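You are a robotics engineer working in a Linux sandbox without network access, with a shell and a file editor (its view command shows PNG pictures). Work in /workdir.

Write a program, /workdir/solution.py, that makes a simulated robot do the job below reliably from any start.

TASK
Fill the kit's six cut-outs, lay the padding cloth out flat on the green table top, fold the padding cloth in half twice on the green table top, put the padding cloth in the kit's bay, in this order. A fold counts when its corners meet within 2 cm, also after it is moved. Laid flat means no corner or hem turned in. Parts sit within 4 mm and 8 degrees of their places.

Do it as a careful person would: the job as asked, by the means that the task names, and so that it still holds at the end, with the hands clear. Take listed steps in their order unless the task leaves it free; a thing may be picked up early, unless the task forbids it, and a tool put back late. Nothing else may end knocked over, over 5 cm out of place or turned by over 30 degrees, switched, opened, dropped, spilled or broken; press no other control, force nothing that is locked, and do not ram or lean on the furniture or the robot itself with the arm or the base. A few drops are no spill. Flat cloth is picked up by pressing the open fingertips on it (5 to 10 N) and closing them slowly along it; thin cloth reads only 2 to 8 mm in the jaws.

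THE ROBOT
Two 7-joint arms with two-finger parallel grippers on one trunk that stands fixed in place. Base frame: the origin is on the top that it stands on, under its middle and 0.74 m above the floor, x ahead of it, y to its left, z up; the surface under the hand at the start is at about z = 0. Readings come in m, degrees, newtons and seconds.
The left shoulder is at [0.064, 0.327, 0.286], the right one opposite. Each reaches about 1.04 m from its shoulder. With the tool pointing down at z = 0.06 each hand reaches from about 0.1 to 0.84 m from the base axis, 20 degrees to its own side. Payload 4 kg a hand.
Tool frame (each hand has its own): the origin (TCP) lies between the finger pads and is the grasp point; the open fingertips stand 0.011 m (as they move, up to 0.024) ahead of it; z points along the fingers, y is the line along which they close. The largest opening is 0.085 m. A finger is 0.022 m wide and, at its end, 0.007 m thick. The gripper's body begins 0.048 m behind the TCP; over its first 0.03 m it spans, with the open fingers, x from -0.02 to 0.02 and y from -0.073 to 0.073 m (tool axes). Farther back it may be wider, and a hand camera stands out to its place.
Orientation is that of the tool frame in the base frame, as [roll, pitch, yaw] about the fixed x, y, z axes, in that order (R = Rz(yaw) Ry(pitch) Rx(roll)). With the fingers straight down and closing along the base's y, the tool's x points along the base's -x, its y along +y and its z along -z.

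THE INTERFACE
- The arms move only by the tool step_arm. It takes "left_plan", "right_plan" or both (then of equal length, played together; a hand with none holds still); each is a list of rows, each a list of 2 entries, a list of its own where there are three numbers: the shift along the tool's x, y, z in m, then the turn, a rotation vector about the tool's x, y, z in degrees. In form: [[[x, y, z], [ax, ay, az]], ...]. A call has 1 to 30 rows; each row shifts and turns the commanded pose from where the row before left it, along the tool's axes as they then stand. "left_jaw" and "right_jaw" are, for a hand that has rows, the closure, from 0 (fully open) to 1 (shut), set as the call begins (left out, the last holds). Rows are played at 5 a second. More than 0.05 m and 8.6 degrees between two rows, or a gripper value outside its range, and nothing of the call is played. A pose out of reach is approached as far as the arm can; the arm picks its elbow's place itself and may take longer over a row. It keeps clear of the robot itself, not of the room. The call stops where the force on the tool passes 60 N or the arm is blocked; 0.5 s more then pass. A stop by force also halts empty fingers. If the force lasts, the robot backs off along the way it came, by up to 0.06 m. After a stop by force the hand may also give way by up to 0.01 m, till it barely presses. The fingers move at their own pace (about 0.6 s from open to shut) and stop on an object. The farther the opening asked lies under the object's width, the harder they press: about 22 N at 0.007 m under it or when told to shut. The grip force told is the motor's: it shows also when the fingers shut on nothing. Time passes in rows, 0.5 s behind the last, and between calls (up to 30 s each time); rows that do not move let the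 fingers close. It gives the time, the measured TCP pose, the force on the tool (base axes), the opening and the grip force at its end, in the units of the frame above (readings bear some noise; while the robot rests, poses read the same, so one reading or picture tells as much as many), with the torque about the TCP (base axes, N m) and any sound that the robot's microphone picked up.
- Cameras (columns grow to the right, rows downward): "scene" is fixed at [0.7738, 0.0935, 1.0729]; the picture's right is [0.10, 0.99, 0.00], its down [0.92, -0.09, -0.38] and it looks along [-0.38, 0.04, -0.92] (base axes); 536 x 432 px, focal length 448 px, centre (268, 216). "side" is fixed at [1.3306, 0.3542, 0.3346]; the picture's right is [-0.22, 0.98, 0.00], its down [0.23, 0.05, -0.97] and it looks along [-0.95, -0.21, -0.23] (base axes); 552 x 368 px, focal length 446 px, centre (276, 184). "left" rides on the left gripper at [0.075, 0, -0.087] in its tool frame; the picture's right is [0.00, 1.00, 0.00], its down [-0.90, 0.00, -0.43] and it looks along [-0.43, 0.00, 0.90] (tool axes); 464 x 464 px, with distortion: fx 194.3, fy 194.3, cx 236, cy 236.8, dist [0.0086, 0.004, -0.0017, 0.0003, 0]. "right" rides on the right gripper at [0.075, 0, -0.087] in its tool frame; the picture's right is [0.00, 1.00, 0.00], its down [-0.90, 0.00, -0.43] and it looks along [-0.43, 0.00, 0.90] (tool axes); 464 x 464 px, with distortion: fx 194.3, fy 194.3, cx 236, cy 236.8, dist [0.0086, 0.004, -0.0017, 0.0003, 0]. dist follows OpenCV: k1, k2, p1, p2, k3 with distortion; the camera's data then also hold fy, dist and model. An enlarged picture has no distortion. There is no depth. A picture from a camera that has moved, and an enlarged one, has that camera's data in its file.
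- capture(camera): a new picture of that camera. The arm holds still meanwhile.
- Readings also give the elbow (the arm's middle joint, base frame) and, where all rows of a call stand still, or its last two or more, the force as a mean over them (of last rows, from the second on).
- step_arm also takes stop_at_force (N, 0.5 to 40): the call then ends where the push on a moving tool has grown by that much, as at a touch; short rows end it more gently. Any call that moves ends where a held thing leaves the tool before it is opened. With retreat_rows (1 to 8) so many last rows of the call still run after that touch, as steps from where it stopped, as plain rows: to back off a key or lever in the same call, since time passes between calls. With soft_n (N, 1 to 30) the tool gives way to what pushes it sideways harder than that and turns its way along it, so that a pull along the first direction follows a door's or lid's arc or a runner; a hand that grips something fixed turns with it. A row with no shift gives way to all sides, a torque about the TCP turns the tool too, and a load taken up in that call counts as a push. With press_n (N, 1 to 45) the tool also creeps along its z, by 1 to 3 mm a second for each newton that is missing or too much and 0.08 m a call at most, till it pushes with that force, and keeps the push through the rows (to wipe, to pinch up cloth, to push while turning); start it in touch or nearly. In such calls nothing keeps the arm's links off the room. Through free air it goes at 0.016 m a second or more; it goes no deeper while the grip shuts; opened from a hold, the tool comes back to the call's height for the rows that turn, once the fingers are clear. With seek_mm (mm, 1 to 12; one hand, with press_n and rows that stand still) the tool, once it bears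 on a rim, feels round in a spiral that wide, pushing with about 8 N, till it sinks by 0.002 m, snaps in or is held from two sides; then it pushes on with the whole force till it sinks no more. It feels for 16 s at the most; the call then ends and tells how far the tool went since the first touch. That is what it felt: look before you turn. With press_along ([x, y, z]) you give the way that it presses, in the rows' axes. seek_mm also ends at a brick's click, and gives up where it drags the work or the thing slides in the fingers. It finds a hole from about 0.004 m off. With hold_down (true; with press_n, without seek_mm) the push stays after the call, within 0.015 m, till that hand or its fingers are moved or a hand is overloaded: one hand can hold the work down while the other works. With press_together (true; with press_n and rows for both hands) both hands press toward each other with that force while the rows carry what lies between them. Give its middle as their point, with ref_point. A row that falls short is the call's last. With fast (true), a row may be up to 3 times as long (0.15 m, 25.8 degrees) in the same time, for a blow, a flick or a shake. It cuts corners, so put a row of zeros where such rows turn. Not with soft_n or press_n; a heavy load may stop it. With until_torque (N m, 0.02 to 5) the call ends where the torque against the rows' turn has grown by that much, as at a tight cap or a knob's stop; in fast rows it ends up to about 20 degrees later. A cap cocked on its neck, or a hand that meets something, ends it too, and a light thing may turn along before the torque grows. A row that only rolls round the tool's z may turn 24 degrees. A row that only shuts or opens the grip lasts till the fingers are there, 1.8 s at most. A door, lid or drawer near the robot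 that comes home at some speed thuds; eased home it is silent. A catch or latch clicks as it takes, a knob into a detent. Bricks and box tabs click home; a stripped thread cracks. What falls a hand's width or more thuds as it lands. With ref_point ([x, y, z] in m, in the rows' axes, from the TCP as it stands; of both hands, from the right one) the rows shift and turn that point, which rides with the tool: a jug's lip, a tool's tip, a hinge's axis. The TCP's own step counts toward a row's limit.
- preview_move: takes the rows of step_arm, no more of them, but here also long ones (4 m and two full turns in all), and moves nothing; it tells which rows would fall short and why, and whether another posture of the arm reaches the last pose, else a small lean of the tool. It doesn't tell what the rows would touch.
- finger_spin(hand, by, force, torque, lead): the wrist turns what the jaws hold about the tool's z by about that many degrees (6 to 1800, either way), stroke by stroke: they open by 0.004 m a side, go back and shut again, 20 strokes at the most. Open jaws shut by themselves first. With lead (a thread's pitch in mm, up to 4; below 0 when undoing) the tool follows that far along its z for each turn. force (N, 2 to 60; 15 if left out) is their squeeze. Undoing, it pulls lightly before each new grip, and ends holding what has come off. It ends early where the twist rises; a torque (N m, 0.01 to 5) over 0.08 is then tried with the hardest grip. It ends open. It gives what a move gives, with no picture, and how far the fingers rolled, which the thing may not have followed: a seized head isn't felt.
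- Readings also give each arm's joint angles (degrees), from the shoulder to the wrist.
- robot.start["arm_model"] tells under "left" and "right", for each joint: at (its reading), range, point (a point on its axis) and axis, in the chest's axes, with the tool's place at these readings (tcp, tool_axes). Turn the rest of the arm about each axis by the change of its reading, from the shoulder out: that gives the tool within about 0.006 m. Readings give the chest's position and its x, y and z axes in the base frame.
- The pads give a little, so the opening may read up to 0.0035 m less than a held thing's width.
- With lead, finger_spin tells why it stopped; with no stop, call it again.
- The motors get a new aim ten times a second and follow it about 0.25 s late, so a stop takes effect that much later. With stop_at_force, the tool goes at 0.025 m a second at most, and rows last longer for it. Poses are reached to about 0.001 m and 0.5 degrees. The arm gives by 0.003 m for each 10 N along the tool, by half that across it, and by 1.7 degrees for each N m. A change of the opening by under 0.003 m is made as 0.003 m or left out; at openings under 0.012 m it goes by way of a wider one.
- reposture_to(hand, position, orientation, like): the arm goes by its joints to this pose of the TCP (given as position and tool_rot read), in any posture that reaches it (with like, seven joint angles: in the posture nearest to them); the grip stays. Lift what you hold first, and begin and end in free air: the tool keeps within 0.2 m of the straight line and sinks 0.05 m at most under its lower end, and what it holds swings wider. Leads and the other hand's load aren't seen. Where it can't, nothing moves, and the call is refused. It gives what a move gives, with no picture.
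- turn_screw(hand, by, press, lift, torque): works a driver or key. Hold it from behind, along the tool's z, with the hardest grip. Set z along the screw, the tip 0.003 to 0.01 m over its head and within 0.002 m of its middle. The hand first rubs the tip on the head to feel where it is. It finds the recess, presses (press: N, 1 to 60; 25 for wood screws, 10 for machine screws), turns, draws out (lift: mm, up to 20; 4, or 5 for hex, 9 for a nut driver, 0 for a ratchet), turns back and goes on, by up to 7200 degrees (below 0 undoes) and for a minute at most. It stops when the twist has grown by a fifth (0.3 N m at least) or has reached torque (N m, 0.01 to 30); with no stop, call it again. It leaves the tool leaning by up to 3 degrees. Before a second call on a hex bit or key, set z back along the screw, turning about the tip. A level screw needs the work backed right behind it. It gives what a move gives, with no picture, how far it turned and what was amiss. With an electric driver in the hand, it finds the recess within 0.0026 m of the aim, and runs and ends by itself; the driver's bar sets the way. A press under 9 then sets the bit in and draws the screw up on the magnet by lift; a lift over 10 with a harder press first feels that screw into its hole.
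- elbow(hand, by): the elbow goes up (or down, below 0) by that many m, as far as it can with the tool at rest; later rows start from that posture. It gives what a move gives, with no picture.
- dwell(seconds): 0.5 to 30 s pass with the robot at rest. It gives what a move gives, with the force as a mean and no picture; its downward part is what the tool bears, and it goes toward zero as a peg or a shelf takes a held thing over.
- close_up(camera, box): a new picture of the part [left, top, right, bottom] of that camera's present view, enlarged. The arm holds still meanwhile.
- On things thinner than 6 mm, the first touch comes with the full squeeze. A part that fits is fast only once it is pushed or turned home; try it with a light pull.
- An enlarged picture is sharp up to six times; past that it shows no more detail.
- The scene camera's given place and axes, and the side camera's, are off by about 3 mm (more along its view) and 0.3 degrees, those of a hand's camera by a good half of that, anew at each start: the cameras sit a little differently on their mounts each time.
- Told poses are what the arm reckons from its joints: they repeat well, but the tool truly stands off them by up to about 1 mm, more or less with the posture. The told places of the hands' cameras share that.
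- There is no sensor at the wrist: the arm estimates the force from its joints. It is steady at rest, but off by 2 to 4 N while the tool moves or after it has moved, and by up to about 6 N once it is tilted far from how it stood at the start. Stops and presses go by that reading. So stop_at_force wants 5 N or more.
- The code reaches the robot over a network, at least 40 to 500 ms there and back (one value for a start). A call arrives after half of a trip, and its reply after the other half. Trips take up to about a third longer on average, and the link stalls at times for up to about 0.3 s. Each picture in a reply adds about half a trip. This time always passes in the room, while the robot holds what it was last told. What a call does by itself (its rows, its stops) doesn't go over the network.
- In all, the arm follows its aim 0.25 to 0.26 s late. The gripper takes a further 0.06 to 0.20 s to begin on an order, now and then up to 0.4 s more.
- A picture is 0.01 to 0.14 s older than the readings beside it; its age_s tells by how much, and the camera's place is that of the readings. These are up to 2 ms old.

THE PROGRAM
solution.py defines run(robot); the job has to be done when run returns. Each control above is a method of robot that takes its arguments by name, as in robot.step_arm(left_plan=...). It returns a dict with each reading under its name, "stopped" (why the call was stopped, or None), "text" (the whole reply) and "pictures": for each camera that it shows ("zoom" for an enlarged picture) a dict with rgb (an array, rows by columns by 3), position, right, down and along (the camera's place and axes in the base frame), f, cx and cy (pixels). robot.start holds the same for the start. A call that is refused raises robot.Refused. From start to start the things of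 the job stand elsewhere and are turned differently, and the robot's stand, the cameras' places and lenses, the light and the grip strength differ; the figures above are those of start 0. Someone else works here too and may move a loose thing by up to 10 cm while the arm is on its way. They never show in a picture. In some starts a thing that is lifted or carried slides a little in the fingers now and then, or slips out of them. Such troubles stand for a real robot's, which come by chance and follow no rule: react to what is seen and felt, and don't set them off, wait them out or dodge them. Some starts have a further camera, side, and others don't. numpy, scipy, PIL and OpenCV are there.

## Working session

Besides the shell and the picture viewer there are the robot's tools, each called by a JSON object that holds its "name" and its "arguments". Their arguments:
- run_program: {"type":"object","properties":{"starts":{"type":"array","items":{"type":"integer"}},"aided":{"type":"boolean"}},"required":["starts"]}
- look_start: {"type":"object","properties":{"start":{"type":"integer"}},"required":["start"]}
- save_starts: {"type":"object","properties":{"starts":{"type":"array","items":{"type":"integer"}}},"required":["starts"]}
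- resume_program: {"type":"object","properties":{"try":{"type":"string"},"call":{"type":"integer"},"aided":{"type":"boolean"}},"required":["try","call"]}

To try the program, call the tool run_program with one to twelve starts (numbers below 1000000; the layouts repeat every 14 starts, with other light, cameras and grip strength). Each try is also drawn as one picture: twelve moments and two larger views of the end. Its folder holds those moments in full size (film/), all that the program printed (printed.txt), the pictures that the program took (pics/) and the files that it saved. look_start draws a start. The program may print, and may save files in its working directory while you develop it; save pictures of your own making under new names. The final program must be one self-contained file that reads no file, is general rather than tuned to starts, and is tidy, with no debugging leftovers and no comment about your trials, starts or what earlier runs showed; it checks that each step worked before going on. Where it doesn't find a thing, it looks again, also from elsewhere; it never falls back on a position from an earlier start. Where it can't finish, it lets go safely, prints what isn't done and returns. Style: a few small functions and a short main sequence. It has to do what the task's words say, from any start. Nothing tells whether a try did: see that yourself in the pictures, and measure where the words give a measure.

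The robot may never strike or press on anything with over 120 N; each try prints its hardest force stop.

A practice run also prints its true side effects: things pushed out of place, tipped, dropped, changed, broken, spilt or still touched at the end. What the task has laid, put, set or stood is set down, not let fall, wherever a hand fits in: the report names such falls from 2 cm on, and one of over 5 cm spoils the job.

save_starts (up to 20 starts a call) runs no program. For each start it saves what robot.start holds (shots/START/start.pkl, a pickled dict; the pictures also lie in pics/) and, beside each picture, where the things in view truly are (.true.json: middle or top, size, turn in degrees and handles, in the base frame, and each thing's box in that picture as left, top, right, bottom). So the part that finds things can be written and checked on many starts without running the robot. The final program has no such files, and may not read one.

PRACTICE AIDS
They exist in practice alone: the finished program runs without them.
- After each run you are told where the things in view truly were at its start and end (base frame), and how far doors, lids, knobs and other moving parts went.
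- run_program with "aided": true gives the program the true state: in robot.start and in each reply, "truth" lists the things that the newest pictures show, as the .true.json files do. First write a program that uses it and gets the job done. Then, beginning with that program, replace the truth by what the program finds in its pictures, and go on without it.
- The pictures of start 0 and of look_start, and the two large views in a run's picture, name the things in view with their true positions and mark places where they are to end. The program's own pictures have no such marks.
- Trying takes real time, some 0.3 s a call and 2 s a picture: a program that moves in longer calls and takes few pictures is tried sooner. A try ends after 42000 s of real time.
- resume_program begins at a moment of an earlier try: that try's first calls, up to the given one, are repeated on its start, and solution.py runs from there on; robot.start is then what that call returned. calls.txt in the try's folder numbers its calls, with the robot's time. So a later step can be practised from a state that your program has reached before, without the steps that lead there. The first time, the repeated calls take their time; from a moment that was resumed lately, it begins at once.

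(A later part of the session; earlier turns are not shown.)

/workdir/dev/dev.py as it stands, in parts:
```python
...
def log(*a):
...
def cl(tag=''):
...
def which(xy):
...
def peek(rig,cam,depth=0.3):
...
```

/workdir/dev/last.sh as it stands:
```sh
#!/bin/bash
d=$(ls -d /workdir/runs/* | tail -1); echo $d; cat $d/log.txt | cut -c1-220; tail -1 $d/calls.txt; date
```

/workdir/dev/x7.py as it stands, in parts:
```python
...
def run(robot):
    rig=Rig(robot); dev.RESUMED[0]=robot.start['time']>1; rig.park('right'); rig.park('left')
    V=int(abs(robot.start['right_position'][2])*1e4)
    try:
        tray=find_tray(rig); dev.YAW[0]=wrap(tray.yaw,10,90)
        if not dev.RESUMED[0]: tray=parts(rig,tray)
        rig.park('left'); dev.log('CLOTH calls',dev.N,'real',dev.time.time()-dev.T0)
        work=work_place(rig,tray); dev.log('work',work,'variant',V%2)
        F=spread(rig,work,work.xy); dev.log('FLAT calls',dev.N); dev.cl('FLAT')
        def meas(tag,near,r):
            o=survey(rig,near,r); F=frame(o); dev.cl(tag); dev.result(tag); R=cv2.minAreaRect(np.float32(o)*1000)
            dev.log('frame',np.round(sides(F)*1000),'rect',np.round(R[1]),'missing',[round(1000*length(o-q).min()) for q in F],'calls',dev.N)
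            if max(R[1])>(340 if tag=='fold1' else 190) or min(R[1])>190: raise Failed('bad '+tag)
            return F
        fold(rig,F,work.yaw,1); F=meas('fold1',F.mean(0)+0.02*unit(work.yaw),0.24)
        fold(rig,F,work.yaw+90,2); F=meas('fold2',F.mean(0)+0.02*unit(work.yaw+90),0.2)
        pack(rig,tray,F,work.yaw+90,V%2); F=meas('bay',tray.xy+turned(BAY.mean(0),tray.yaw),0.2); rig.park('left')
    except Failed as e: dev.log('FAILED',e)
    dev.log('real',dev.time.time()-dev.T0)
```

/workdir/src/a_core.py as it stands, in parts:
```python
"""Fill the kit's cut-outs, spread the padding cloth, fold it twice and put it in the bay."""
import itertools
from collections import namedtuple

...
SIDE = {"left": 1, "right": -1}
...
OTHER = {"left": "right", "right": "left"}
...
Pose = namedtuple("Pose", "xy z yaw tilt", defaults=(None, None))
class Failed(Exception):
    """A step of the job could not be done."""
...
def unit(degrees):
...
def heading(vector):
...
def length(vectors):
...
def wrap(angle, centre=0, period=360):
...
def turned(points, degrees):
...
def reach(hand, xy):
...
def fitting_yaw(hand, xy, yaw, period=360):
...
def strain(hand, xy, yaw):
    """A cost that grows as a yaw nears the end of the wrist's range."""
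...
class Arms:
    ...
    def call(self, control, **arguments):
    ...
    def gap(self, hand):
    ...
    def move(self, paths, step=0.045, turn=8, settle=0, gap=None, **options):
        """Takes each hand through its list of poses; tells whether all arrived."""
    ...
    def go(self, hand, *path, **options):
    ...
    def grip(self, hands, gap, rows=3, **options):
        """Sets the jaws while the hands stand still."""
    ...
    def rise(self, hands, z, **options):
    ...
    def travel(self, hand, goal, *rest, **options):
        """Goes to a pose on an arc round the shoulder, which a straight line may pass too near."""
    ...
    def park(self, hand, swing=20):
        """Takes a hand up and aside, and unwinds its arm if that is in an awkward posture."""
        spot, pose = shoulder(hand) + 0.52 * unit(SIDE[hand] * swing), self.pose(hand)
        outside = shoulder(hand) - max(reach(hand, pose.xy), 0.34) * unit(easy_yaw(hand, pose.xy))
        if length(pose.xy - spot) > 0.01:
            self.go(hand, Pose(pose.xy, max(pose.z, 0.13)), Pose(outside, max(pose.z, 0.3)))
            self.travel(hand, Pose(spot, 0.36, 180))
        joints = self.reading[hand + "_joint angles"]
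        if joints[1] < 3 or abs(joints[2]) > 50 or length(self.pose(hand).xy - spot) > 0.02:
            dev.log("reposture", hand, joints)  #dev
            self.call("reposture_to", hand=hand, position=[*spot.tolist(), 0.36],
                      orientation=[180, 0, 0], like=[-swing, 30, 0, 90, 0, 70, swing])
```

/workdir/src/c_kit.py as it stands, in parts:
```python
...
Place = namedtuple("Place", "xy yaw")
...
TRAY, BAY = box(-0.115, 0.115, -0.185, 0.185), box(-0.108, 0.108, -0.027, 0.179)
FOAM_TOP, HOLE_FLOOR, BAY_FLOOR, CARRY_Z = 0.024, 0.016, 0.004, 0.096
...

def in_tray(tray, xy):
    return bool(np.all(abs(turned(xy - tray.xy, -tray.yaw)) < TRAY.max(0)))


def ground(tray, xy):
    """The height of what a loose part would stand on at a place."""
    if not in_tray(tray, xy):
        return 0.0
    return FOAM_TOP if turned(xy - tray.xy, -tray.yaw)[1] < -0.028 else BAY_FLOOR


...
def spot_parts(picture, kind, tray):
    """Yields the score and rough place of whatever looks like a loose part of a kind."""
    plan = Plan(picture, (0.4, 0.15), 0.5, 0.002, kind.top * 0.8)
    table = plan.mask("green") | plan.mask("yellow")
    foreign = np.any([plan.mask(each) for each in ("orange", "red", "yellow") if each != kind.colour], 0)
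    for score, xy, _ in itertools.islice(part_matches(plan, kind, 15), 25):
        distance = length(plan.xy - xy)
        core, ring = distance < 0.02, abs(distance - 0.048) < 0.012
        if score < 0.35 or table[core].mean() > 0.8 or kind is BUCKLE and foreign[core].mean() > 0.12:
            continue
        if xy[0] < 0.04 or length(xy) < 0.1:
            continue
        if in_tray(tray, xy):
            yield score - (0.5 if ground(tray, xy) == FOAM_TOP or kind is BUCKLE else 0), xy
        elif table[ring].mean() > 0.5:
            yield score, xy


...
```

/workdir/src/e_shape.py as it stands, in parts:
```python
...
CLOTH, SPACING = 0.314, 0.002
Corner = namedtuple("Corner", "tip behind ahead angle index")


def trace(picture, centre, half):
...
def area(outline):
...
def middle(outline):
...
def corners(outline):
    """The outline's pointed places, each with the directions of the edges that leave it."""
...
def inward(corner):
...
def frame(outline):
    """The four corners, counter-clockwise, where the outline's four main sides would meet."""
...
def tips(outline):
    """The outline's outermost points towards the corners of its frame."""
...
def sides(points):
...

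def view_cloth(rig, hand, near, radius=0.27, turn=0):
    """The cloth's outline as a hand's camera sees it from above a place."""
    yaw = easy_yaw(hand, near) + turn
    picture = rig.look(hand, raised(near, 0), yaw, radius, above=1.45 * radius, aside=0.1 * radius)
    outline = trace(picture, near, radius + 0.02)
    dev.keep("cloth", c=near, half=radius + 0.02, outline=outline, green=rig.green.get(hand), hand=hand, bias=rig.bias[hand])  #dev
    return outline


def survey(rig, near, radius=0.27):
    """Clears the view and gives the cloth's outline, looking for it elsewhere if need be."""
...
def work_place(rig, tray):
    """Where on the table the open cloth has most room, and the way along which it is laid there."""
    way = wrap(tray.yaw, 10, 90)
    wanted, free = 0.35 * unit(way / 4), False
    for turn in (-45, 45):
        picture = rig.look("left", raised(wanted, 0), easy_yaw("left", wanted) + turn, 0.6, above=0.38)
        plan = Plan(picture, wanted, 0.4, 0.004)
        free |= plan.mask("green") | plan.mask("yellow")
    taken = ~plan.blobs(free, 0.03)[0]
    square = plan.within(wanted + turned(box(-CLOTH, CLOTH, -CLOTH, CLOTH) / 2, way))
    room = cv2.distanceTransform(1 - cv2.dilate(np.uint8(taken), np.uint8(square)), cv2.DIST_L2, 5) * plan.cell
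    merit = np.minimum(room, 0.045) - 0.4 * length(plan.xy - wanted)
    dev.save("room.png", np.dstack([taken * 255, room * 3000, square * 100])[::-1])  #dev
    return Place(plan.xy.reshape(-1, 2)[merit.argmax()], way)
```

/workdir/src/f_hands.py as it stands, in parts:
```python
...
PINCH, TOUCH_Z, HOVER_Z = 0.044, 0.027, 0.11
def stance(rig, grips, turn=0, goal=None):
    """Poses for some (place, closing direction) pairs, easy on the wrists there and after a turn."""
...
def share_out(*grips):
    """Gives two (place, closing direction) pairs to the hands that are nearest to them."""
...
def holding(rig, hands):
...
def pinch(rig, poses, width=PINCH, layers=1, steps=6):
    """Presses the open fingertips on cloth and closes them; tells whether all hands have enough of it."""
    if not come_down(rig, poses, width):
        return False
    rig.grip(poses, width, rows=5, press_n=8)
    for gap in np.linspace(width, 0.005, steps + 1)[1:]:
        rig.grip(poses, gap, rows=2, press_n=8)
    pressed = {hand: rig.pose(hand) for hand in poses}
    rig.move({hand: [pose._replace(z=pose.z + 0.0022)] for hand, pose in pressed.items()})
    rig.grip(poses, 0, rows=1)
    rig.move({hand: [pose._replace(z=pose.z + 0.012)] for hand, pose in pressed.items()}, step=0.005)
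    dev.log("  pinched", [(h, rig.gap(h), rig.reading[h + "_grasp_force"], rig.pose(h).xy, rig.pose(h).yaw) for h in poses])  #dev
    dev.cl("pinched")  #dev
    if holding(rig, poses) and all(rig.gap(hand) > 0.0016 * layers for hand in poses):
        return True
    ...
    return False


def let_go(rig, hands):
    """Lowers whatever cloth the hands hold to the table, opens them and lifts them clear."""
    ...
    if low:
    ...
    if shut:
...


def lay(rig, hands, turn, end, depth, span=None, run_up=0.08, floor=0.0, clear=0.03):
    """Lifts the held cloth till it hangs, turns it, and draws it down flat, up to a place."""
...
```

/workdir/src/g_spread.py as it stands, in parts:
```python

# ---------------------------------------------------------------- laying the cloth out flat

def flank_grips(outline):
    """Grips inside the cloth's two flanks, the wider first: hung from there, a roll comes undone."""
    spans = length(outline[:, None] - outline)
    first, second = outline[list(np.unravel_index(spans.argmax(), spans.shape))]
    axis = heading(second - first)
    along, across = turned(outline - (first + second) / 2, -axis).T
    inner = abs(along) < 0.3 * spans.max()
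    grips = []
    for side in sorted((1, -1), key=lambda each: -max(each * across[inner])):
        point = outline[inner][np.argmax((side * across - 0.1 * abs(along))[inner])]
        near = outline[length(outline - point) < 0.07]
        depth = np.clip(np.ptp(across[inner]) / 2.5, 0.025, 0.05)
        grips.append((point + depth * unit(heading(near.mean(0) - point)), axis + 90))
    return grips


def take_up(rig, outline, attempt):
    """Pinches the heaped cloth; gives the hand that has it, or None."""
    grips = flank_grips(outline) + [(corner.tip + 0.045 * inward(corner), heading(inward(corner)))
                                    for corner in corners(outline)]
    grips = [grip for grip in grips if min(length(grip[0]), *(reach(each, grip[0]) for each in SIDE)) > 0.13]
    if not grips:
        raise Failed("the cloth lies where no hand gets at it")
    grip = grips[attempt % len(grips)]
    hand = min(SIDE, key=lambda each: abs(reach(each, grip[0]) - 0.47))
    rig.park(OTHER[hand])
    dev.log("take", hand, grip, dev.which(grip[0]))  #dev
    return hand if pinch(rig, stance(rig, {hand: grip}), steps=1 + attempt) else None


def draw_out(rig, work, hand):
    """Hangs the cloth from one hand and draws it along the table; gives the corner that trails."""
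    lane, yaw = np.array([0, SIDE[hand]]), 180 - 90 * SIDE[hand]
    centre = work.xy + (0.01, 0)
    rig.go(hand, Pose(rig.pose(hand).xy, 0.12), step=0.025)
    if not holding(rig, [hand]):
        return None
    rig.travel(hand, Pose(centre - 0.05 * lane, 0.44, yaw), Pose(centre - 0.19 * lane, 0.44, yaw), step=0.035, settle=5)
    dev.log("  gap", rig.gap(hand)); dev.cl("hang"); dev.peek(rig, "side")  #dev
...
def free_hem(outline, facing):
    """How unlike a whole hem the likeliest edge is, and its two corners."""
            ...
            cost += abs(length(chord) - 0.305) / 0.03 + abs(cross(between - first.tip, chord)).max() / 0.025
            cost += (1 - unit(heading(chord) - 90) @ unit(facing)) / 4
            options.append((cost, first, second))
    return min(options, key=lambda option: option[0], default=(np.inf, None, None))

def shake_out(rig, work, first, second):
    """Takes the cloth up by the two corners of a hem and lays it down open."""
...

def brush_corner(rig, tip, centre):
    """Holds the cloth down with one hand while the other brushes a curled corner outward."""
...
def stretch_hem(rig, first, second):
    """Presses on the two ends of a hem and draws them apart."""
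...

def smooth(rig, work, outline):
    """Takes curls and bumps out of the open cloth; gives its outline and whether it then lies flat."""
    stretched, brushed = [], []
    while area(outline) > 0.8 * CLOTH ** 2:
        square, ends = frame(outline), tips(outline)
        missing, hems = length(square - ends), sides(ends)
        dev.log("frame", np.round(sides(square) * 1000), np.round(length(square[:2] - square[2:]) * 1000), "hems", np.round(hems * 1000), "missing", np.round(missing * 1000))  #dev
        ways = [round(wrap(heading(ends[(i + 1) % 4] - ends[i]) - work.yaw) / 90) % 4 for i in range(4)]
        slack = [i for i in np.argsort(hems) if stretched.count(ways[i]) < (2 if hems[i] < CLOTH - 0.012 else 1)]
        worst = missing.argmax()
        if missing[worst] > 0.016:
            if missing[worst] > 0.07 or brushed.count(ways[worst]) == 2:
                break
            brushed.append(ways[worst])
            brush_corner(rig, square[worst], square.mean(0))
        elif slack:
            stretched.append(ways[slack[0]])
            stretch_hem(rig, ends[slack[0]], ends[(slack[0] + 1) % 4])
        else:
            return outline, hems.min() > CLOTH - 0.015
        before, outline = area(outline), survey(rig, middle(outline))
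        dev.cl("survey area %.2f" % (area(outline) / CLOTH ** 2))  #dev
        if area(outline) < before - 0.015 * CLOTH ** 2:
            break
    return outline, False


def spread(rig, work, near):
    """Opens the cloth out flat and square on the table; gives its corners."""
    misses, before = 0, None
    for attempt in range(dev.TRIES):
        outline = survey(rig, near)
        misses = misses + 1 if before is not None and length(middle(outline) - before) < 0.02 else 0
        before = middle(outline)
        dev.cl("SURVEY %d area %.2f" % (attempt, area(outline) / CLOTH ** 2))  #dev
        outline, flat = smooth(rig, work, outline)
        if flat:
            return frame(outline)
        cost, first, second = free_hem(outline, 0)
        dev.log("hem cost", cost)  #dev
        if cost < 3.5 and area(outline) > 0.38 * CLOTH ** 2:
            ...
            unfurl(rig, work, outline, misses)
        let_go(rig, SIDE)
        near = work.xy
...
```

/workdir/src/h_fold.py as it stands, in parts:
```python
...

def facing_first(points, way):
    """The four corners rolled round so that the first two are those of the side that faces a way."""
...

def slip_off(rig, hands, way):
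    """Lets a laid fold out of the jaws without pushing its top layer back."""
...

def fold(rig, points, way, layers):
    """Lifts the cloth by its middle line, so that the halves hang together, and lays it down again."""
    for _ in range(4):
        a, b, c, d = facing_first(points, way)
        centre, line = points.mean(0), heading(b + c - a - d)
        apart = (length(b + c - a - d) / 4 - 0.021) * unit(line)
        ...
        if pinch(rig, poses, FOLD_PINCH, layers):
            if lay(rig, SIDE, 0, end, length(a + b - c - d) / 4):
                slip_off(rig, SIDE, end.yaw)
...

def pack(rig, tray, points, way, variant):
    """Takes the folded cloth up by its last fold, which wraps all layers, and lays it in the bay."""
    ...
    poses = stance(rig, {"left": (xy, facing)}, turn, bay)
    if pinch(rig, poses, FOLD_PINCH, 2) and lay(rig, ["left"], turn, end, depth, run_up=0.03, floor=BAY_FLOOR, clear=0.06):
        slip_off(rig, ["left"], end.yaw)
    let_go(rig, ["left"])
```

{"name": "resume_program", "arguments": {"try": "060_start0", "call": 281, "aided": true}}

```text
start 0: the program ran to its end; ended at 755 s after 48 calls; force stops 0; side effects: lk cloth is still touched; picture: runs/062_start0/film.png
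truly, at the start (base frame, m): lashing coil middle [0.396, -0.081, 0.013], turned -134.0 degrees; small cam buckle middle [0.424, 0.202, 0.01], turned -72.0 degrees; edge guard middle [0.487, 0.149, 0.018], turned -156.0 degrees; lashing coil middle [0.497, -0.009, 0.013], turned 40.0 degrees; small cam buckle middle [0.368, 0.095, 0.01], turned 47.0 degrees; edge guard middle [0.283, 0.094, 0.018], turned -145.0 degrees; padding cloth middle [0.198, -0.143, 0.019], its own corners [[0.172, -0.244, 0.007], [0.242, -0.173, 0.002], [0.282, -0.114, 0.001], [0.143, -0.093, 0.002]], 21% lying open; green table top top [0.276, 0.163, 0.0], turned 45.0 degrees; kit's bay top [0.54, 0.365, 0.004], turned 45.0 degrees; leaflet middle [0.362, 0.521, 0.133], turned 42.0 degrees; kit tray middle [0.594, 0.311, 0.012], turned 45.0 degrees
truly, at the end (base frame, m): lashing coil middle [0.597, 0.213, 0.029], turned -134.0 degrees; small cam buckle middle [0.649, 0.265, 0.026], turned 45.0 degrees; edge guard middle [0.746, 0.264, 0.034], turned 44.0 degrees; lashing coil middle [0.647, 0.166, 0.029], turned 25.0 degrees; small cam buckle middle [0.698, 0.217, 0.026], turned 45.0 degrees; edge guard middle [0.699, 0.313, 0.034], turned 45.0 degrees; padding cloth middle [0.361, 0.092, 0.003], its own corners [[0.352, -0.132, 0.001], [0.56, 0.099, 0.006], [0.367, 0.28, 0.005], [0.151, 0.104, 0.01]], 93% lying open; green table top top [0.276, 0.163, 0.0], turned 45.0 degrees; kit's bay top [0.54, 0.365, 0.004], turned 45.0 degrees; kit tray middle [0.594, 0.311, 0.012], turned 45.0 degrees; leaflet middle [0.362, 0.521, 0.133], turned 42.0 degrees
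```

```bash
cd /workdir && dev/last.sh; python3 dev/vw.py 3 480 peek '062_*'
```

```text
/workdir/runs/062_start0
  611   # start (195 -346 1) (448 -334 1) (433 -41 1) (211 -38 1) open 0.83 top 0.022 sides [253 294 222 309] diag [387 379]
  644   pinched [[left 0.0068 5.8 [0.3469 0.2565] 226.1] [right 0.0023 21.7 [0.5362 0.0757] 226.5]]
  644   # pinched (199 -347 1) (448 -325 8) (433 -64 10) (212 -38 1) open 0.81 top 0.027 sides [251 261 223 309] diag [368 372]
  649   #  hang (111 -350 23) (143 -325 276) (146 -62 282) (104 -47 32) open 0.2 top 0.301 sides [256 264 254 303] diag [389 372]
  655   # V1 slow .12/.06 (154 -338 1) (465 -325 5) (457 -61 5) (186 -45 1) open 0.92 top 0.022 sides [311 265 271 295] diag [410 396]
  661   #  hang (158 -350 20) (186 -326 279) (190 -61 285) (170 -47 30) open 0.19 top 0.304 sides [262 265 256 303] diag [394 374]
  666   #  tucked (164 -344 1) (396 -327 14) (387 -62 12) (165 -35 1) open 0.83 top 0.03 sides [233 265 223 308] diag [360 372]
  672   #  hang (118 -349 25) (142 -325 276) (147 -61 284) (124 -46 30) open 0.2 top 0.302 sides [253 264 256 303] diag [388 372]
  675   # V2 quick (154 -339 1) (466 -325 6) (455 -59 3) (180 -33 10) open 0.93 top 0.022 sides [312 265 277 308] diag [411 409]
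  681   #  hang (156 -351 20) (185 -326 279) (188 -61 284) (167 -47 27) open 0.19 top 0.303 sides [262 265 258 305] diag [394 377]
  686   #  tucked (153 -345 1) (396 -325 14) (386 -59 12) (165 -36 1) open 0.83 top 0.03 sides [244 266 223 309] diag [369 371]
  691   #  hang (242 -352 21) (265 -326 279) (272 -63 288) (255 -47 26) open 0.18 top 0.307 sides [260 263 263 305] diag [395 376]
  693   #  ironed (221 -354 1) (146 -328 164) (139 -63 165) (228 -48 1) open 0.43 top 0.182 sides [182 265 187 306] diag [344 334]
  697   #  hang (100 -353 23) (143 -325 277) (146 -62 281) (110 -47 28) open 0.2 top 0.3 sides [259 264 256 306] diag [392 375]
  701   # V3 iron (153 -337 1) (464 -325 5) (457 -59 5) (180 -30 10) open 0.94 top 0.022 sides [311 266 278 308] diag [411 409]
  707   #  hang (156 -351 19) (185 -326 278) (190 -64 284) (167 -45 27) open 0.19 top 0.303 sides [262 262 259 306] diag [392 377]
  712   #  tucked (152 -346 1) (397 -327 14) (387 -63 12) (165 -35 1) open 0.84 top 0.03 sides [246 265 223 311] diag [368 373]
  718   #  hang (112 -354 24) (143 -327 277) (148 -64 283) (122 -49 29) open 0.2 top 0.301 sides [256 262 256 306] diag [390 373]
  720   # V4 fast (154 -341 1) (466 -326 6) (457 -62 4) (181 -33 10) open 0.94 top 0.022 sides [312 264 277 310] diag [411 409]
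  726   #  hang (155 -351 19) (185 -327 278) (190 -64 286) (173 -45 29) open 0.19 top 0.304 sides [262 263 258 307] diag [394 376]
  731   #  tucked (152 -346 1) (395 -327 13) (386 -62 11) (165 -36 1) open 0.84 top 0.029 sides [244 265 223 310] diag [368 372]
  737   #  hang (112 -354 23) (141 -327 276) (146 -66 282) (115 -49 29) open 0.2 top 0.3 sides [256 261 255 306] diag [389 373]
  742   # V5 shallower (221 -328 1) (465 -325 6) (455 -62 4) (208 -33 10) open 0.84 top 0.028 sides [245 263 249 296] diag [355 390]
  748   #  hang (120 -351 25) (142 -326 276) (146 -64 282) (117 -47 28) open 0.2 top 0.3 sides [253 262 256 303] diag [386 374]
  754   # V1 again (156 -342 1) (465 -325 6) (457 -62 5) (180 -33 10) open 0.93 top 0.022 sides [310 264 279 310] diag [412 408]
329 754.1 s close_up
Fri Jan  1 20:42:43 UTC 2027
```

View /workdir/dev/m1.png

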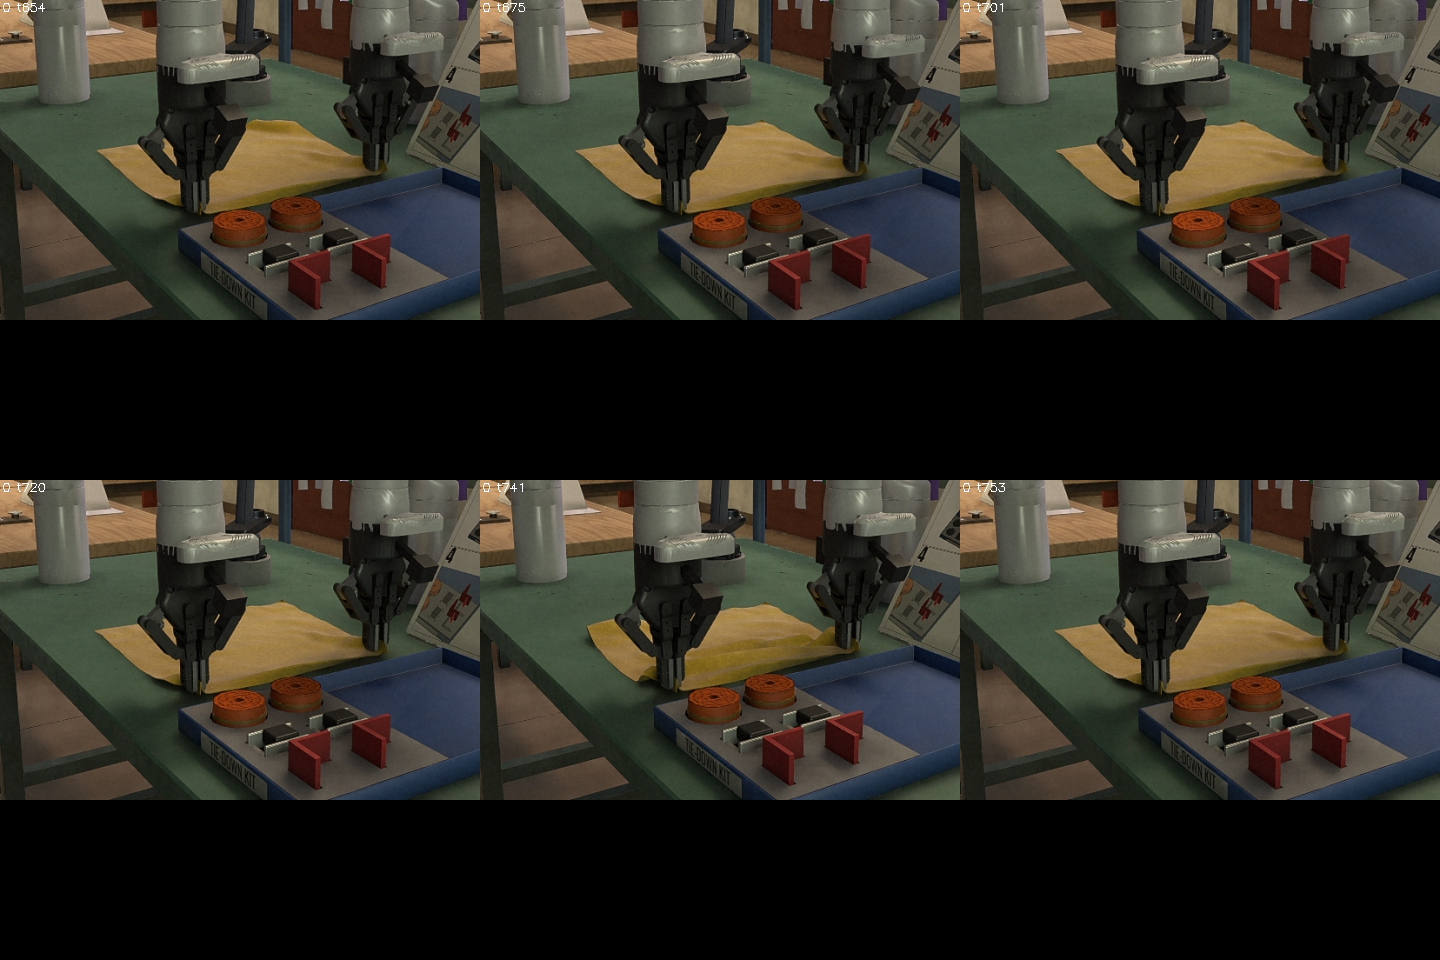

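```bash
cd /workdir && sed -n '/FLAT calls/,$p' runs/060_start2/log.txt | grep -vE "preview" | cut -c1-200; python3 dev/vw.py 5 390 cloth,peek '060_start2@-10:'
```

```text
  775 FLAT calls [382]
  775   # FLAT (459 -63 6) (144 -83 1) (164 -399 4) (474 -375 10) open 1 top 0.01 sides [316 317 311 312] diag [447 441]
  775 fold at [0.3834 0.0566] 138.8 [n [ 159. -157. -158.  153.] e [ 158.  159. -158. -154.]]
  806   pinched [[left 0.0025 23.5 [0.2807 0.1468] 138.7] [right 0.0027 3.8 [ 0.4862 -0.0331] 138.7]]
  806   # pinched (441 -63 8) (163 -83 1) (182 -397 4) (458 -376 10) open 0.9 top 0.029 sides [278 315 277 314] diag [422 416]
  811   gaps [0.0025 0.0027]
  811   # hang (202 -78 15) (190 -82 15) (194 -396 16) (216 -390 17) open 0.08 top 0.172 sides [13 314 23 312] diag [318 309]
  817   # laid (259 -71 1) (255 -76 1) (274 -390 13) (277 -387 1) open 0.49 top 0.022 sides [6 315 13 317] diag [320 313]
  821   # released (258 -73 1) (255 -78 1) (281 -392 13) (283 -389 1) open 0.51 top 0.015 sides [6 315 12 317] diag [320 312]
  840   # fold1 (258 -73 1) (255 -78 1) (281 -392 13) (283 -389 1) open 0.51 top 0.015 sides [6 315 12 317] diag [320 312]
  840 RESULT fold1 [6 12]
  840 frame [319. 159. 320. 158.] rect [162. 325.] missing [1 2 7 2] calls [411]
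  840 fold at [0.4045 0.0815] -129.8 [n [ 163.  157. -157. -154.] e [71. 74. 77. 75.]]
  873   pinched [[left 0.0045 23.7 [0.4419 0.1248] 230.3] [right 0.0032 24.6 [0.3681 0.0376] 230.2]]
  873   # pinched (257 -93 1) (256 -99 2) (278 -374 13) (280 -372 1) open 0.45 top 0.029 sides [6 276 12 280] diag [282 274]
  896 fold at [0.4059 0.082 ] -129.9 [n [ 145.  139. -140. -137.] e [76. 76. 79. 77.]]
  924   pinched [[left 0.0045 23.9 [0.4436 0.1265] 230.5] [right 0.0045 23.9 [0.3697 0.0387] 230.5]]
  924   # pinched (257 -110 1) (257 -117 2) (263 -344 12) (277 -355 1) open 0.4 top 0.045 sides [7 227 21 246] diag [234 239]
  928   gaps [0.0045 0.0045]
  928   # hang (278 -344 15) (273 -313 28) (250 -356 61) (281 -344 17) open 0.09 top 0.173 sides [35 59 55 3] diag [55 35]
  934   # laid (267 -264 3) (262 -230 2) (243 -232 6) (272 -266 3) open 0.22 top 0.039 sides [35 20 44 4] diag [41 37]
  937   # released (266 -262 3) (261 -228 1) (243 -229 8) (270 -263 4) open 0.27 top 0.028 sides [34 19 43 5] diag [40 36]
  955   # fold2 (266 -262 3) (261 -228 1) (243 -229 8) (270 -263 4) open 0.27 top 0.028 sides [34 19 43 5] diag [40 36]
  955 RESULT fold2 max 43
  955 frame [162. 160. 171. 169.] rect [174. 170.] missing [6 2 0 22] calls [466]
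  976   pinched [[left 0.0047 24 [0.3595 0.2044] 181.8]]
  976   # pinched (281 -243 3) (274 -214 2) (258 -210 9) (286 -245 4) open 0.25 top 0.031 sides [30 18 46 5] diag [41 34]
  984   gaps [0.0045]
  984   # hang (586 21 35) (590 2 44) (585 31 41) (576 17 39) open 0.1 top 0.238 sides [21 30 17 12] diag [12 22]
  989   # laid (620 -12 28) (637 -18 28) (618 -13 37) (607 -21 23) open 0.25 top 0.039 sides [18 22 19 16] diag [9 30]
  993   # released (620 -12 29) (636 -18 28) (617 -12 37) (607 -21 23) open 0.25 top 0.037 sides [17 21 19 16] diag [8 29]
 1004   # bay (620 -12 29) (636 -18 28) (617 -12 37) (607 -21 23) open 0.25 top 0.037 sides [17 21 19 16] diag [8 29]
 1004 RESULT bay max 29
 1004 frame [165. 163. 155. 165.] rect [171. 167.] missing [2 8 9 3] calls [492]
 1007 real 1974
```

View /workdir/dev/m1.png

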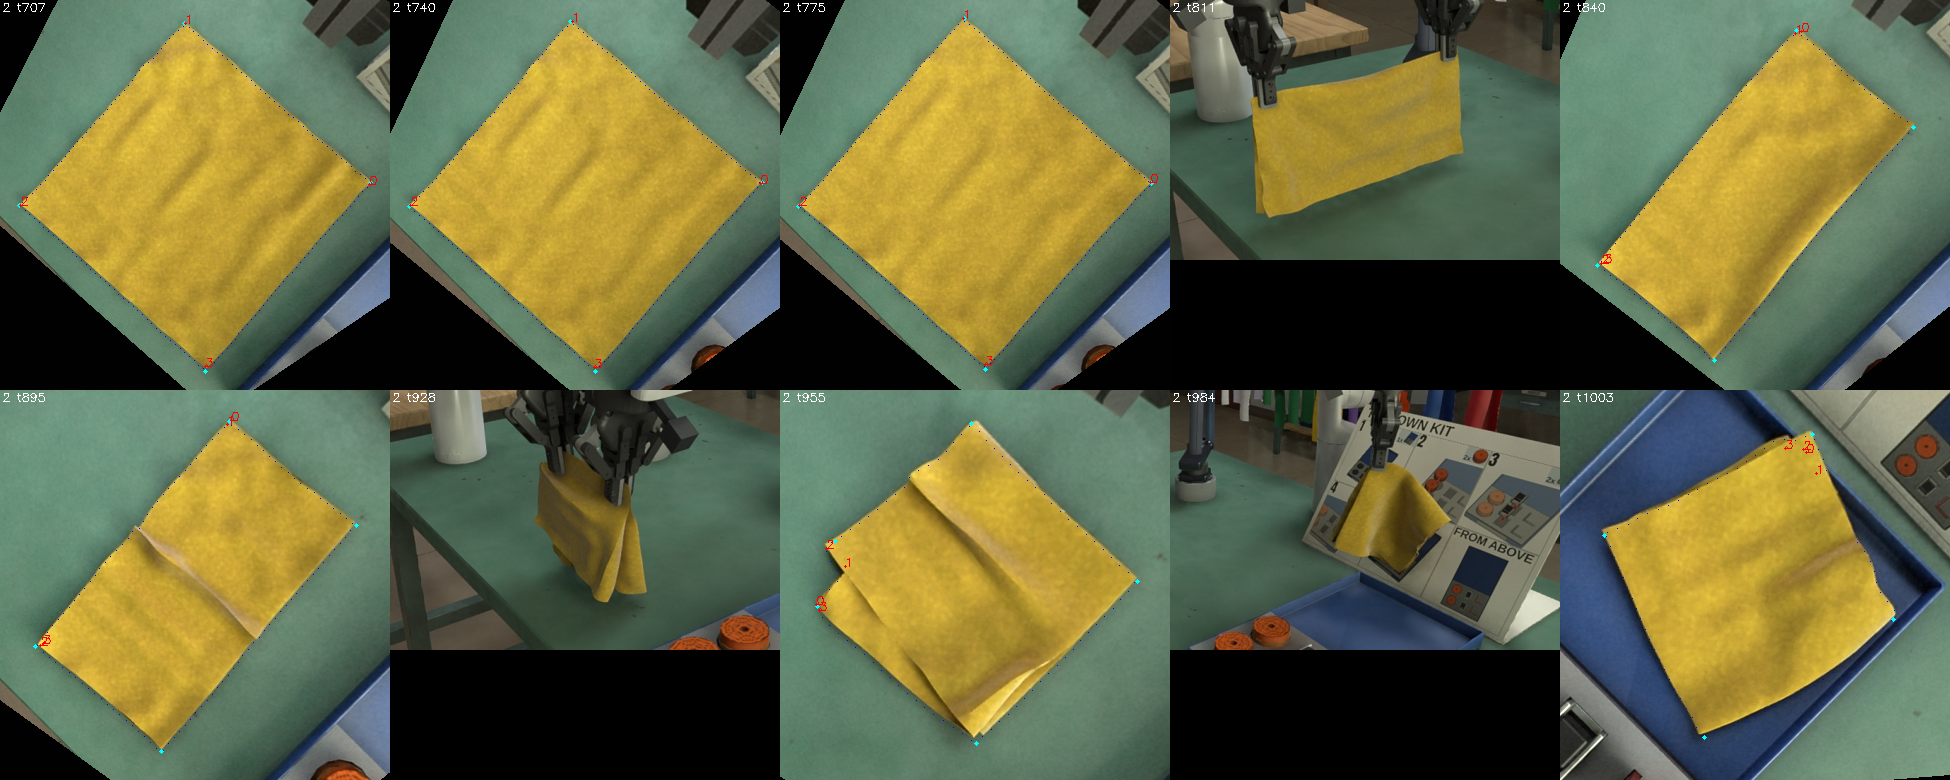

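```bash
cd /workdir && sed -n '/^def take_tip/,/^def free_hem/p' runs/052_start2/solution.py | grep -v '#dev'
```

```text
def take_tip(rig, work, outline, attempt):
    """Pinches a point of the cloth that sticks out; gives the hand that has it, or None."""
    options = []
    for corner, hand in itertools.product(corners(outline), SIDE):
        xy = tip_grip(corner)[0]
        cost = abs(corner.angle - 85) / 40 - 25 * length(corner.tip - outline.mean(0))
        cost += 3 * abs(reach(hand, xy) - 0.45) + 30 * max(0.17 - min(length(xy), *(reach(each, xy) for each in SIDE)), 0)
        if 0.24 < reach(hand, xy) < 0.72:
            options.append((cost, hand, corner))
    options.sort(key=lambda option: option[0])
    for _, hand, corner in options[attempt % 3:] + options[:attempt % 3]:
        poses = stance(rig, {hand: tip_grip(corner)})
        rig.park(OTHER[hand])
        if pinch(rig, poses):
            return hand
        let_go(rig, [hand])
        return None
    return None


def draw_out(rig, work, hand):
    """Hangs the cloth from one hand and draws it along the table; gives the corner that trails."""
    lane, yaw = np.array([0, SIDE[hand]]), 180 - 90 * SIDE[hand]
    centre = work.xy + (0.03, 0)
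    rig.go(hand, Pose(rig.pose(hand).xy, 0.12), step=0.025)
    rig.travel(hand, Pose(centre, 0.36, yaw), Pose(centre - 0.2 * lane, 0.46, yaw), step=0.035, settle=5)
    rig.go(hand, *[Pose(centre + along * lane, z) for along, z in ((-0.06, 0.33), (0.16, 0.1), (0.23, 0.05))], step=0.025)
    if not holding(rig, [hand]):
        return None
    outline = view_cloth(rig, OTHER[hand], centre - 0.05 * lane, 0.2, SIDE[hand] * 45)
    found = [] if outline is None else corners(outline)
    return max(found, key=lambda corner: length(corner.tip - rig.pose(hand).xy), default=None)


def unfurl(rig, work, outline, attempt):
    """Lays the cloth down hanging from a corner and a far hem, which leaves a whole hem free."""
    hand = take_tip(rig, work, outline, attempt)
    for last in (False, False, True):
        corner = hand and draw_out(rig, work, hand)
        if not corner:
            return
        other, held = OTHER[hand], rig.pose(hand).xy
        if length(corner.tip - held) > 0.35 or last:
            break
        if not pinch(rig, stance(rig, {other: tip_grip(corner)})):
            return
        let_go(rig, [hand])
        rig.park(hand)
        hand = other
    hem = min(corner.behind, corner.ahead, key=lambda way: way[0])
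    xy = corner.tip + 0.07 * hem + 0.022 * unit(heading(held - corner.tip - 0.07 * hem))
    if pinch(rig, stance(rig, {other: (xy, heading(held - xy) + 90)})):
        line = rig.pose("left").xy - rig.pose("right").xy
        lay(rig, SIDE, wrap(90 - heading(line)), Place(np.array([work.xy[0] - 0.08, 0]), 180), 0.23)


def free_hem(outline, facing):
```

```bash
cd /workdir && python3 - <<'E'
import re
p='src/f_hands.py'; s=open(p).read()
s=s[:s.index('def lay(')]+'''def lay(rig, hands, turn, end, top, glide, span=None, floor=0.0, clear=0.02):
    """Lifts the held cloth till it hangs, turns it, and draws it down flat up to a place.

    It hangs free at the height top and meets the floor during a shallow glide, which trails its lower edge out.
    """
    held = {hand: rig.pose(hand) for hand in hands}
    centre, way = np.mean([pose.xy for pose in held.values()], 0), unit(end.yaw)
    top, knee, low = floor + top, floor + top - glide / 2, floor + 0.032
    run = 0.95 * (knee - low)
    start = end.xy - (run + glide) * way

    def through(stops, **options):
        paths = {}
        for hand, pose in held.items():
            arm = (pose.xy - centre) * (span / 2 / length(pose.xy - centre) if span else 1)
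            paths[hand] = [Pose(xy + turned(arm, turn * share), z, pose.yaw + turn * share) for xy, z, share in stops]
        rig.move(paths, **options)
        return all(length(rig.pose(hand).xy - paths[hand][-1].xy) < 0.04 for hand in hands)

    first = min(0.3, 0.25 * top / length(start - centre))
    lift = [(centre + (start - centre) * first * share, (top + clear) * share, 0) for share in (0.5, 1)]
    carry = [(centre + (start - centre) * (first + (1 - first) * share), top + clear, share)
             for share in (0.25, 0.5, 0.75, 1)]
    draw = [(start + glide * way, knee, 1), (end.xy - 0.01 * way, low + 0.012, 1), (end.xy, low, 1)]
    hanging = through(lift + carry + [(start, top, 1)], step=0.01 + top / 18, settle=4) and holding(rig, hands)
    dev.log("  gaps", [rig.gap(h) for h in hands]); dev.cl("hang"); dev.peek(rig, "side", top)  #dev
    done = hanging and through(draw, step=top / 10, settle=1) and holding(rig, hands)
    dev.cl("laid")  #dev
    return done
'''
s=s.replace('all(rig.gap(hand) > 0.0016 * layers for hand in poses)','all(rig.gap(hand) > 0.002 * layers - 0.001 for hand in poses)')
a=s.index('def let_go('); b=s.index('def lay(')
s=s[:a]+'''def let_go(rig, work):
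    """Lowers whatever cloth the hands hold to the table, opens them and lifts them clear."""
    hands = [hand for hand in SIDE if holding(rig, [hand])]
    if len(hands) == 1 and rig.pose(hands[0]).z > 0.12:
        rig.park(OTHER[hands[0]])
        rig.travel(hands[0], Pose(work.xy, rig.pose(hands[0]).z), step=0.03)
    if any(rig.pose(hand).z > 0.06 for hand in hands):
        rig.move({hand: [Pose(rig.pose(hand).xy, 0.05)] for hand in hands}, step=0.02)
    if hands:
        rig.grip(hands, 0.03)
    rig.rise(SIDE, HOVER_Z, step=0.02)


'''+s[b:]
open(p,'w').write(s)

p='src/g_spread.py'; s=open(p).read()
head='''

# ---------------------------------------------------------------- laying the cloth out flat

def tip_pose(hand, corner, over=False):
    """The pose that pinches a corner; drawn out from there, the cloth turns over or it doesn't."""
    xy = corner.tip + 0.03 * inward(corner)
    return Pose(xy, TOUCH_Z, fitting_yaw(hand, xy, heading(inward(corner)) + 180 * (not over)))


def take_up(rig, work, outline, misses):
    """Pinches a point of the heaped cloth that sticks out; gives the hand that has it, or None."""
    options = []
    for corner, hand, over in itertools.product(corners(outline), SIDE, (True, False)):
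        pose = tip_pose(hand, corner, over)
        room = min(length(pose.xy), *(reach(each, pose.xy) for each in SIDE), 0.12 + clearance(work.tray, pose.xy))
        cost = abs(corner.angle - 85) / 40 - 25 * length(corner.tip - outline.mean(0)) + 30 * max(0.17 - room, 0)
        cost += 3 * abs(reach(hand, pose.xy) - 0.45) + strain(hand, pose.xy, pose.yaw) / 2 - 2 * over
        cost += 3 * sum(length(pose.xy - miss) < 0.03 for miss in misses)
        if 0.24 < reach(hand, pose.xy) < 0.72:
            options.append((cost, hand, pose))
    if not options:
        raise Failed("the cloth lies where no hand gets at it")
    _, hand, pose = min(options, key=lambda option: option[0])
    rig.park(OTHER[hand])
    dev.log("take", hand, pose.xy, pose.yaw, dev.which(pose.xy))  #dev
    if pinch(rig, {hand: pose}, steps=3):
        return hand
    misses.append(pose.xy)
    return None


def draw_out(rig, work, hand):
    """Hangs the cloth from one hand and draws it along the table; gives the corner that trails."""
    lane, yaw = np.array([0, SIDE[hand]]), 180 - 90 * SIDE[hand]
    centre = work.xy + (0.01, 0)
    rig.go(hand, Pose(rig.pose(hand).xy, 0.14), step=0.025)
    if not holding(rig, [hand]):
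        return None
    rig.travel(hand, Pose(centre, 0.42, yaw), Pose(centre - 0.2 * lane, 0.44, yaw), step=0.035, settle=5)
    dev.log("  gap", rig.gap(hand)); dev.cl("hang"); dev.peek(rig, "side")  #dev
    if holding(rig, [hand]):
        rig.go(hand, *[Pose(centre + along * lane, z) for along, z in ((-0.1, 0.38), (0.2, 0.06), (0.22, 0.045))], step=0.03)
    dev.cl("drawn")  #dev
    if not holding(rig, [hand]):
        return None
    outline = view_cloth(rig, OTHER[hand], centre - 0.05 * lane, 0.2, SIDE[hand] * 45)
    found = [] if outline is None else corners(outline)
    return max(found, key=lambda corner: length(corner.tip - rig.pose(hand).xy), default=None)


def unfurl(rig, work, outline, misses):
    """Lays the cloth down hanging from a corner and a far hem, which leaves a whole hem free."""
    hand = take_up(rig, work, outline, misses)
    for _ in range(3):
        corner = hand and draw_out(rig, work, hand)
        if not corner:
            return
        other, held = OTHER[hand], rig.pose(hand).xy
        dev.log("trailing", corner.tip, corner.angle, length(corner.tip - held), dev.which(corner.tip), [wrap(heading(w) - heading(held - corner.tip)) for w in (corner.behind, corner.ahead)])  #dev
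        if length(corner.tip - held) > 0.35:
            xy = corner.tip + 0.062 * min(corner.behind, corner.ahead, key=lambda way: way[0])
            xy += 0.02 * unit(heading(held - xy))
            if pinch(rig, stance(rig, {other: (xy, heading(held - xy) + 90)}), steps=3):
                line = rig.pose("left").xy - rig.pose("right").xy
                lay(rig, SIDE, wrap(90 - heading(line)), Place(np.array([work.xy[0] - 0.08, 0.02]), 180), 0.3, 0.08)
            return
        let_go(rig, work)
        rig.park(hand)
        hand = other if pinch(rig, {other: tip_pose(other, corner)}, steps=3) else None


'''
s=head+s[s.index('def free_hem'):]
s=s.replace('''def free_hem(outline, facing):
    """How unlike a whole hem the likeliest edge is, and its two corners."""''','''def free_hem(outline, facing):
    """How unlike a whole hem the likeliest edge is, and its two corners; one that faces a way is preferred."""''')
s=s.replace('''            cost += (1 - unit(heading(chord) - 90) @ unit(facing)) / 4
''','''            cost += (1 - unit(heading(chord) - 90) @ facing) / 2
''')
a=s.index('def shake_out'); b=s.index('def brush_corner')
s=s[:a]+'''def lay_open(rig, work, first, second):
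    """Takes the cloth up by the two corners of a hem and lays it down open; gives the way its far hem faces."""
    grips = share_out(*[(corner.tip + 0.017 * (corner.ahead + corner.behind), heading(along))
                        for corner, along in ((first, first.ahead), (second, second.behind))])
    facing = heading(second.tip - first.tip) - 90
    turn = wrap(work.yaw + 90 - heading(grips["left"][0] - grips["right"][0]))
    way = work.yaw + 180 * (abs(wrap(facing + turn - work.yaw)) > 90)
    dev.log("hem", first.tip, second.tip, first.angle, second.angle, dev.which(first.tip), dev.which(second.tip), "way", way, "turn", turn)  #dev
    end = Place(work.xy + (CLOTH / 2 - 0.017) * unit(way), way)
    if (pinch(rig, stance(rig, grips, turn, work.xy), 0.042, steps=3)
            and lay(rig, SIDE, turn, end, 0.305, 0.12, span=CLOTH - 0.05)):
        rig.grip(SIDE, 0, rows=4, press_n=4)
        wider = {hand: [Pose(rig.pose(hand).xy + 0.026 * SIDE[hand] * unit(work.yaw + 90), rig.pose(hand).z)] for hand in SIDE}
        rig.move(wider, step=0.01, gap=0.052, press_n=4)
        rig.rise(SIDE, HOVER_Z, step=0.02)
    return -unit(way)


'''+s[b:]
a=s.index('def smooth')
s=s[:a]+'''def smooth(rig, work, outline):
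    """Takes curls and bumps out of the open cloth; gives its outline and whether it then lies flat."""
    stretched, brushed = {}, []
    while area(outline) > 0.84 * CLOTH ** 2:
        square, ends = (facing_first(points, work.yaw) for points in (frame(outline), tips(outline)))
        missing, hems = length(square - ends), sides(ends)
        dev.log("frame", np.round(sides(square) * 1000), np.round(length(square[:2] - square[2:]) * 1000), "hems", np.round(hems * 1000), "missing", np.round(missing * 1000))  #dev
        slack = [i for i in np.argsort(hems) if stretched.get(i, 0) + 0.004 < hems[i] < CLOTH - 0.006]
        worst = missing.argmax()
        if missing[worst] > 0.018:
            if missing[worst] > 0.07 or worst in brushed:
                break
            brushed.append(worst)
            brush_corner(rig, square[worst], square.mean(0))
        elif slack and all(hems[i] > CLOTH - 0.02 or i in slack for i in stretched):
            stretched[slack[0]] = hems[slack[0]]
            stretch_hem(rig, ends[slack[0]], ends[(slack[0] + 1) % 4])
        else:
            return outline, hems.min() > CLOTH - 0.015
        outline = survey(rig, middle(outline))
        dev.cl("survey area %.2f" % (area(outline) / CLOTH ** 2))  #dev
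    return outline, False


def spread(rig, work):
    """Opens the cloth out flat and square on the table; gives its corners."""
    misses, facing = [], unit(0) / 2
    for attempt in range(dev.TRIES):
        outline = survey(rig, work.xy)
        dev.cl("SURVEY %d area %.2f" % (attempt, area(outline) / CLOTH ** 2))  #dev
        outline, flat = smooth(rig, work, outline)
        if flat:
            return frame(outline)
        cost, first, second = free_hem(outline, facing)
        dev.log("hem cost", cost)  #dev
        if cost < 3.5 and area(outline) > 0.38 * CLOTH ** 2:
            facing = lay_open(rig, work, first, second)
        else:
            unfurl(rig, work, outline, misses)
            facing = unit(0) / 2
        let_go(rig, work)
    raise Failed("the cloth could not be laid out flat")
'''
open(p,'w').write(s)

p='src/h_fold.py'; s=open(p).read()
a=s.index('def facing_first'); b=s.index('def slip_off')
ff=s[a:b]; s=s[:a]+s[b:]
s=s.replace('def fold(rig, points','def fold(rig, work, points').replace('def pack(rig, tray, points','def pack(rig, work, points')
s=s.replace('let_go(rig, SIDE)','let_go(rig, work)').replace('let_go(rig, ["left"])','let_go(rig, work)')
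s=s.replace('lay(rig, SIDE, 0, end, length(a + b - c - d) / 4)','lay(rig, SIDE, 0, end, 0.182, 0.08)')
s=s.replace('''    a, b, c, d = facing_first(points, way)
    facing, depth''','''    tray, (a, b, c, d) = work.tray, facing_first(points, way)
    facing, depth''')
s=s.replace('lay(rig, ["left"], turn, end, depth, run_up=0.03, floor=BAY_FLOOR, clear=0.06)','lay(rig, ["left"], turn, end, depth + 0.02, 0.04, floor=BAY_FLOOR, clear=0.05)')
open(p,'w').write(s)
p='src/e_shape.py'; s=open(p).read()
s=s.replace('def view_cloth',ff+'def view_cloth')
s=s.replace('''Corner = namedtuple("Corner", "tip behind ahead angle index")
''','''Corner = namedtuple("Corner", "tip behind ahead angle index")
Work = namedtuple("Work", "xy yaw tray")
''').replace('return Place(plan.xy.reshape(-1, 2)[merit.argmax()], way)','return Work(plan.xy.reshape(-1, 2)[merit.argmax()], way, tray)')
s=s.replace('wanted, free = 0.35 * unit(way / 4), False','wanted, free = 0.355 * unit(way / 3.5), False')
open(p,'w').write(s)
p='src/c_kit.py'; s=open(p).read()
s=s.replace('''def in_tray(tray, xy):
    return bool(np.all(abs(turned(xy - tray.xy, -tray.yaw)) < TRAY.max(0)))
''','''def clearance(tray, xy):
    """How far outside the tray a place is; below zero inside it."""
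    return max(abs(turned(xy - tray.xy, -tray.yaw)) - TRAY.max(0))
''').replace('if not in_tray(tray, xy):','if clearance(tray, xy) > 0:').replace('if in_tray(tray, xy):','if clearance(tray, xy) < 0:')
open(p,'w').write(s)
p='src/a_core.py'; s=open(p).read()
s=s.replace('''            self.call("reposture_to", hand=hand, position=[*spot.tolist(), 0.36],
                      orientation=[180, 0, 0], like=[-swing, 30, 0, 90, 0, 70, swing])
''','''            with contextlib.suppress(self.robot.Refused):
                self.call("reposture_to", hand=hand, position=[*spot.tolist(), 0.36],
                          orientation=[180, 0, 0], like=[-swing, 30, 0, 90, 0, 70, swing])
''').replace('import itertools\n','import contextlib\nimport itertools\n')
open(p,'w').write(s)
p='dev/x7.py'; s=open(p).read()
s=s.replace('spread(rig,work,work.xy)','spread(rig,work)').replace('fold(rig,F','fold(rig,work,F').replace('pack(rig,tray,','pack(rig,work,').replace("dev.log('work',work,","dev.log('work',work[:2],")
open(p,'w').write(s)
E
grep -n "in_tray" src/*.py; cat src/h_fold.py | sed -n 15,60p; sed -i 's/^TRIES=5/TRIES=7/' dev/dev.py
```

```text
def fold(rig, work, points, way, layers):
    """Lifts the cloth by its middle line, so that the halves hang together, and lays it down again."""
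    for _ in range(4):
        a, b, c, d = facing_first(points, way)
        centre, line = points.mean(0), heading(b + c - a - d)
        apart = (length(b + c - a - d) / 4 - 0.021) * unit(line)
        poses = stance(rig, share_out((centre + apart, line + 90), (centre - apart, line + 90)))
        end = Place(centre + 0.095 * unit(line - 90), line - 90)
        dev.log("fold at", centre, line, dev.foldcheck(centre, line))  #dev
        if pinch(rig, poses, FOLD_PINCH, layers):
            if lay(rig, SIDE, 0, end, 0.182, 0.08):
                slip_off(rig, SIDE, end.yaw)
            break
        let_go(rig, work)
        points = frame(survey(rig, centre))
    let_go(rig, work)


def pack(rig, work, points, way, variant):
    """Takes the folded cloth up by its last fold, which wraps all layers, and lays it in the bay."""
    tray, (a, b, c, d) = work.tray, facing_first(points, way)
    facing, depth = heading(b - a) - 90, length(a + b - c - d) / 2
    bay = tray.xy + turned(BAY.mean(0), tray.yaw)
    if variant == 0:
        xy, goal = (a + b) / 2 - 0.008 * unit(facing), tray.yaw
        end = Place(bay + (depth / 2 - 0.01) * unit(goal), goal)
    else:
        depth, facing, goal = length(a - c) - 0.025, heading(a - c), tray.yaw - 45
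        xy = a - 0.022 * unit(facing)
        end = Place(bay + (depth / 2 - 0.02) * unit(goal), goal)
    turn = wrap(goal - facing)
    poses = stance(rig, {"left": (xy, facing)}, turn, bay)
    if pinch(rig, poses, FOLD_PINCH, 2) and lay(rig, ["left"], turn, end, depth + 0.02, 0.04, floor=BAY_FLOOR, clear=0.05):
        slip_off(rig, ["left"], end.yaw)
    let_go(rig, work)
```

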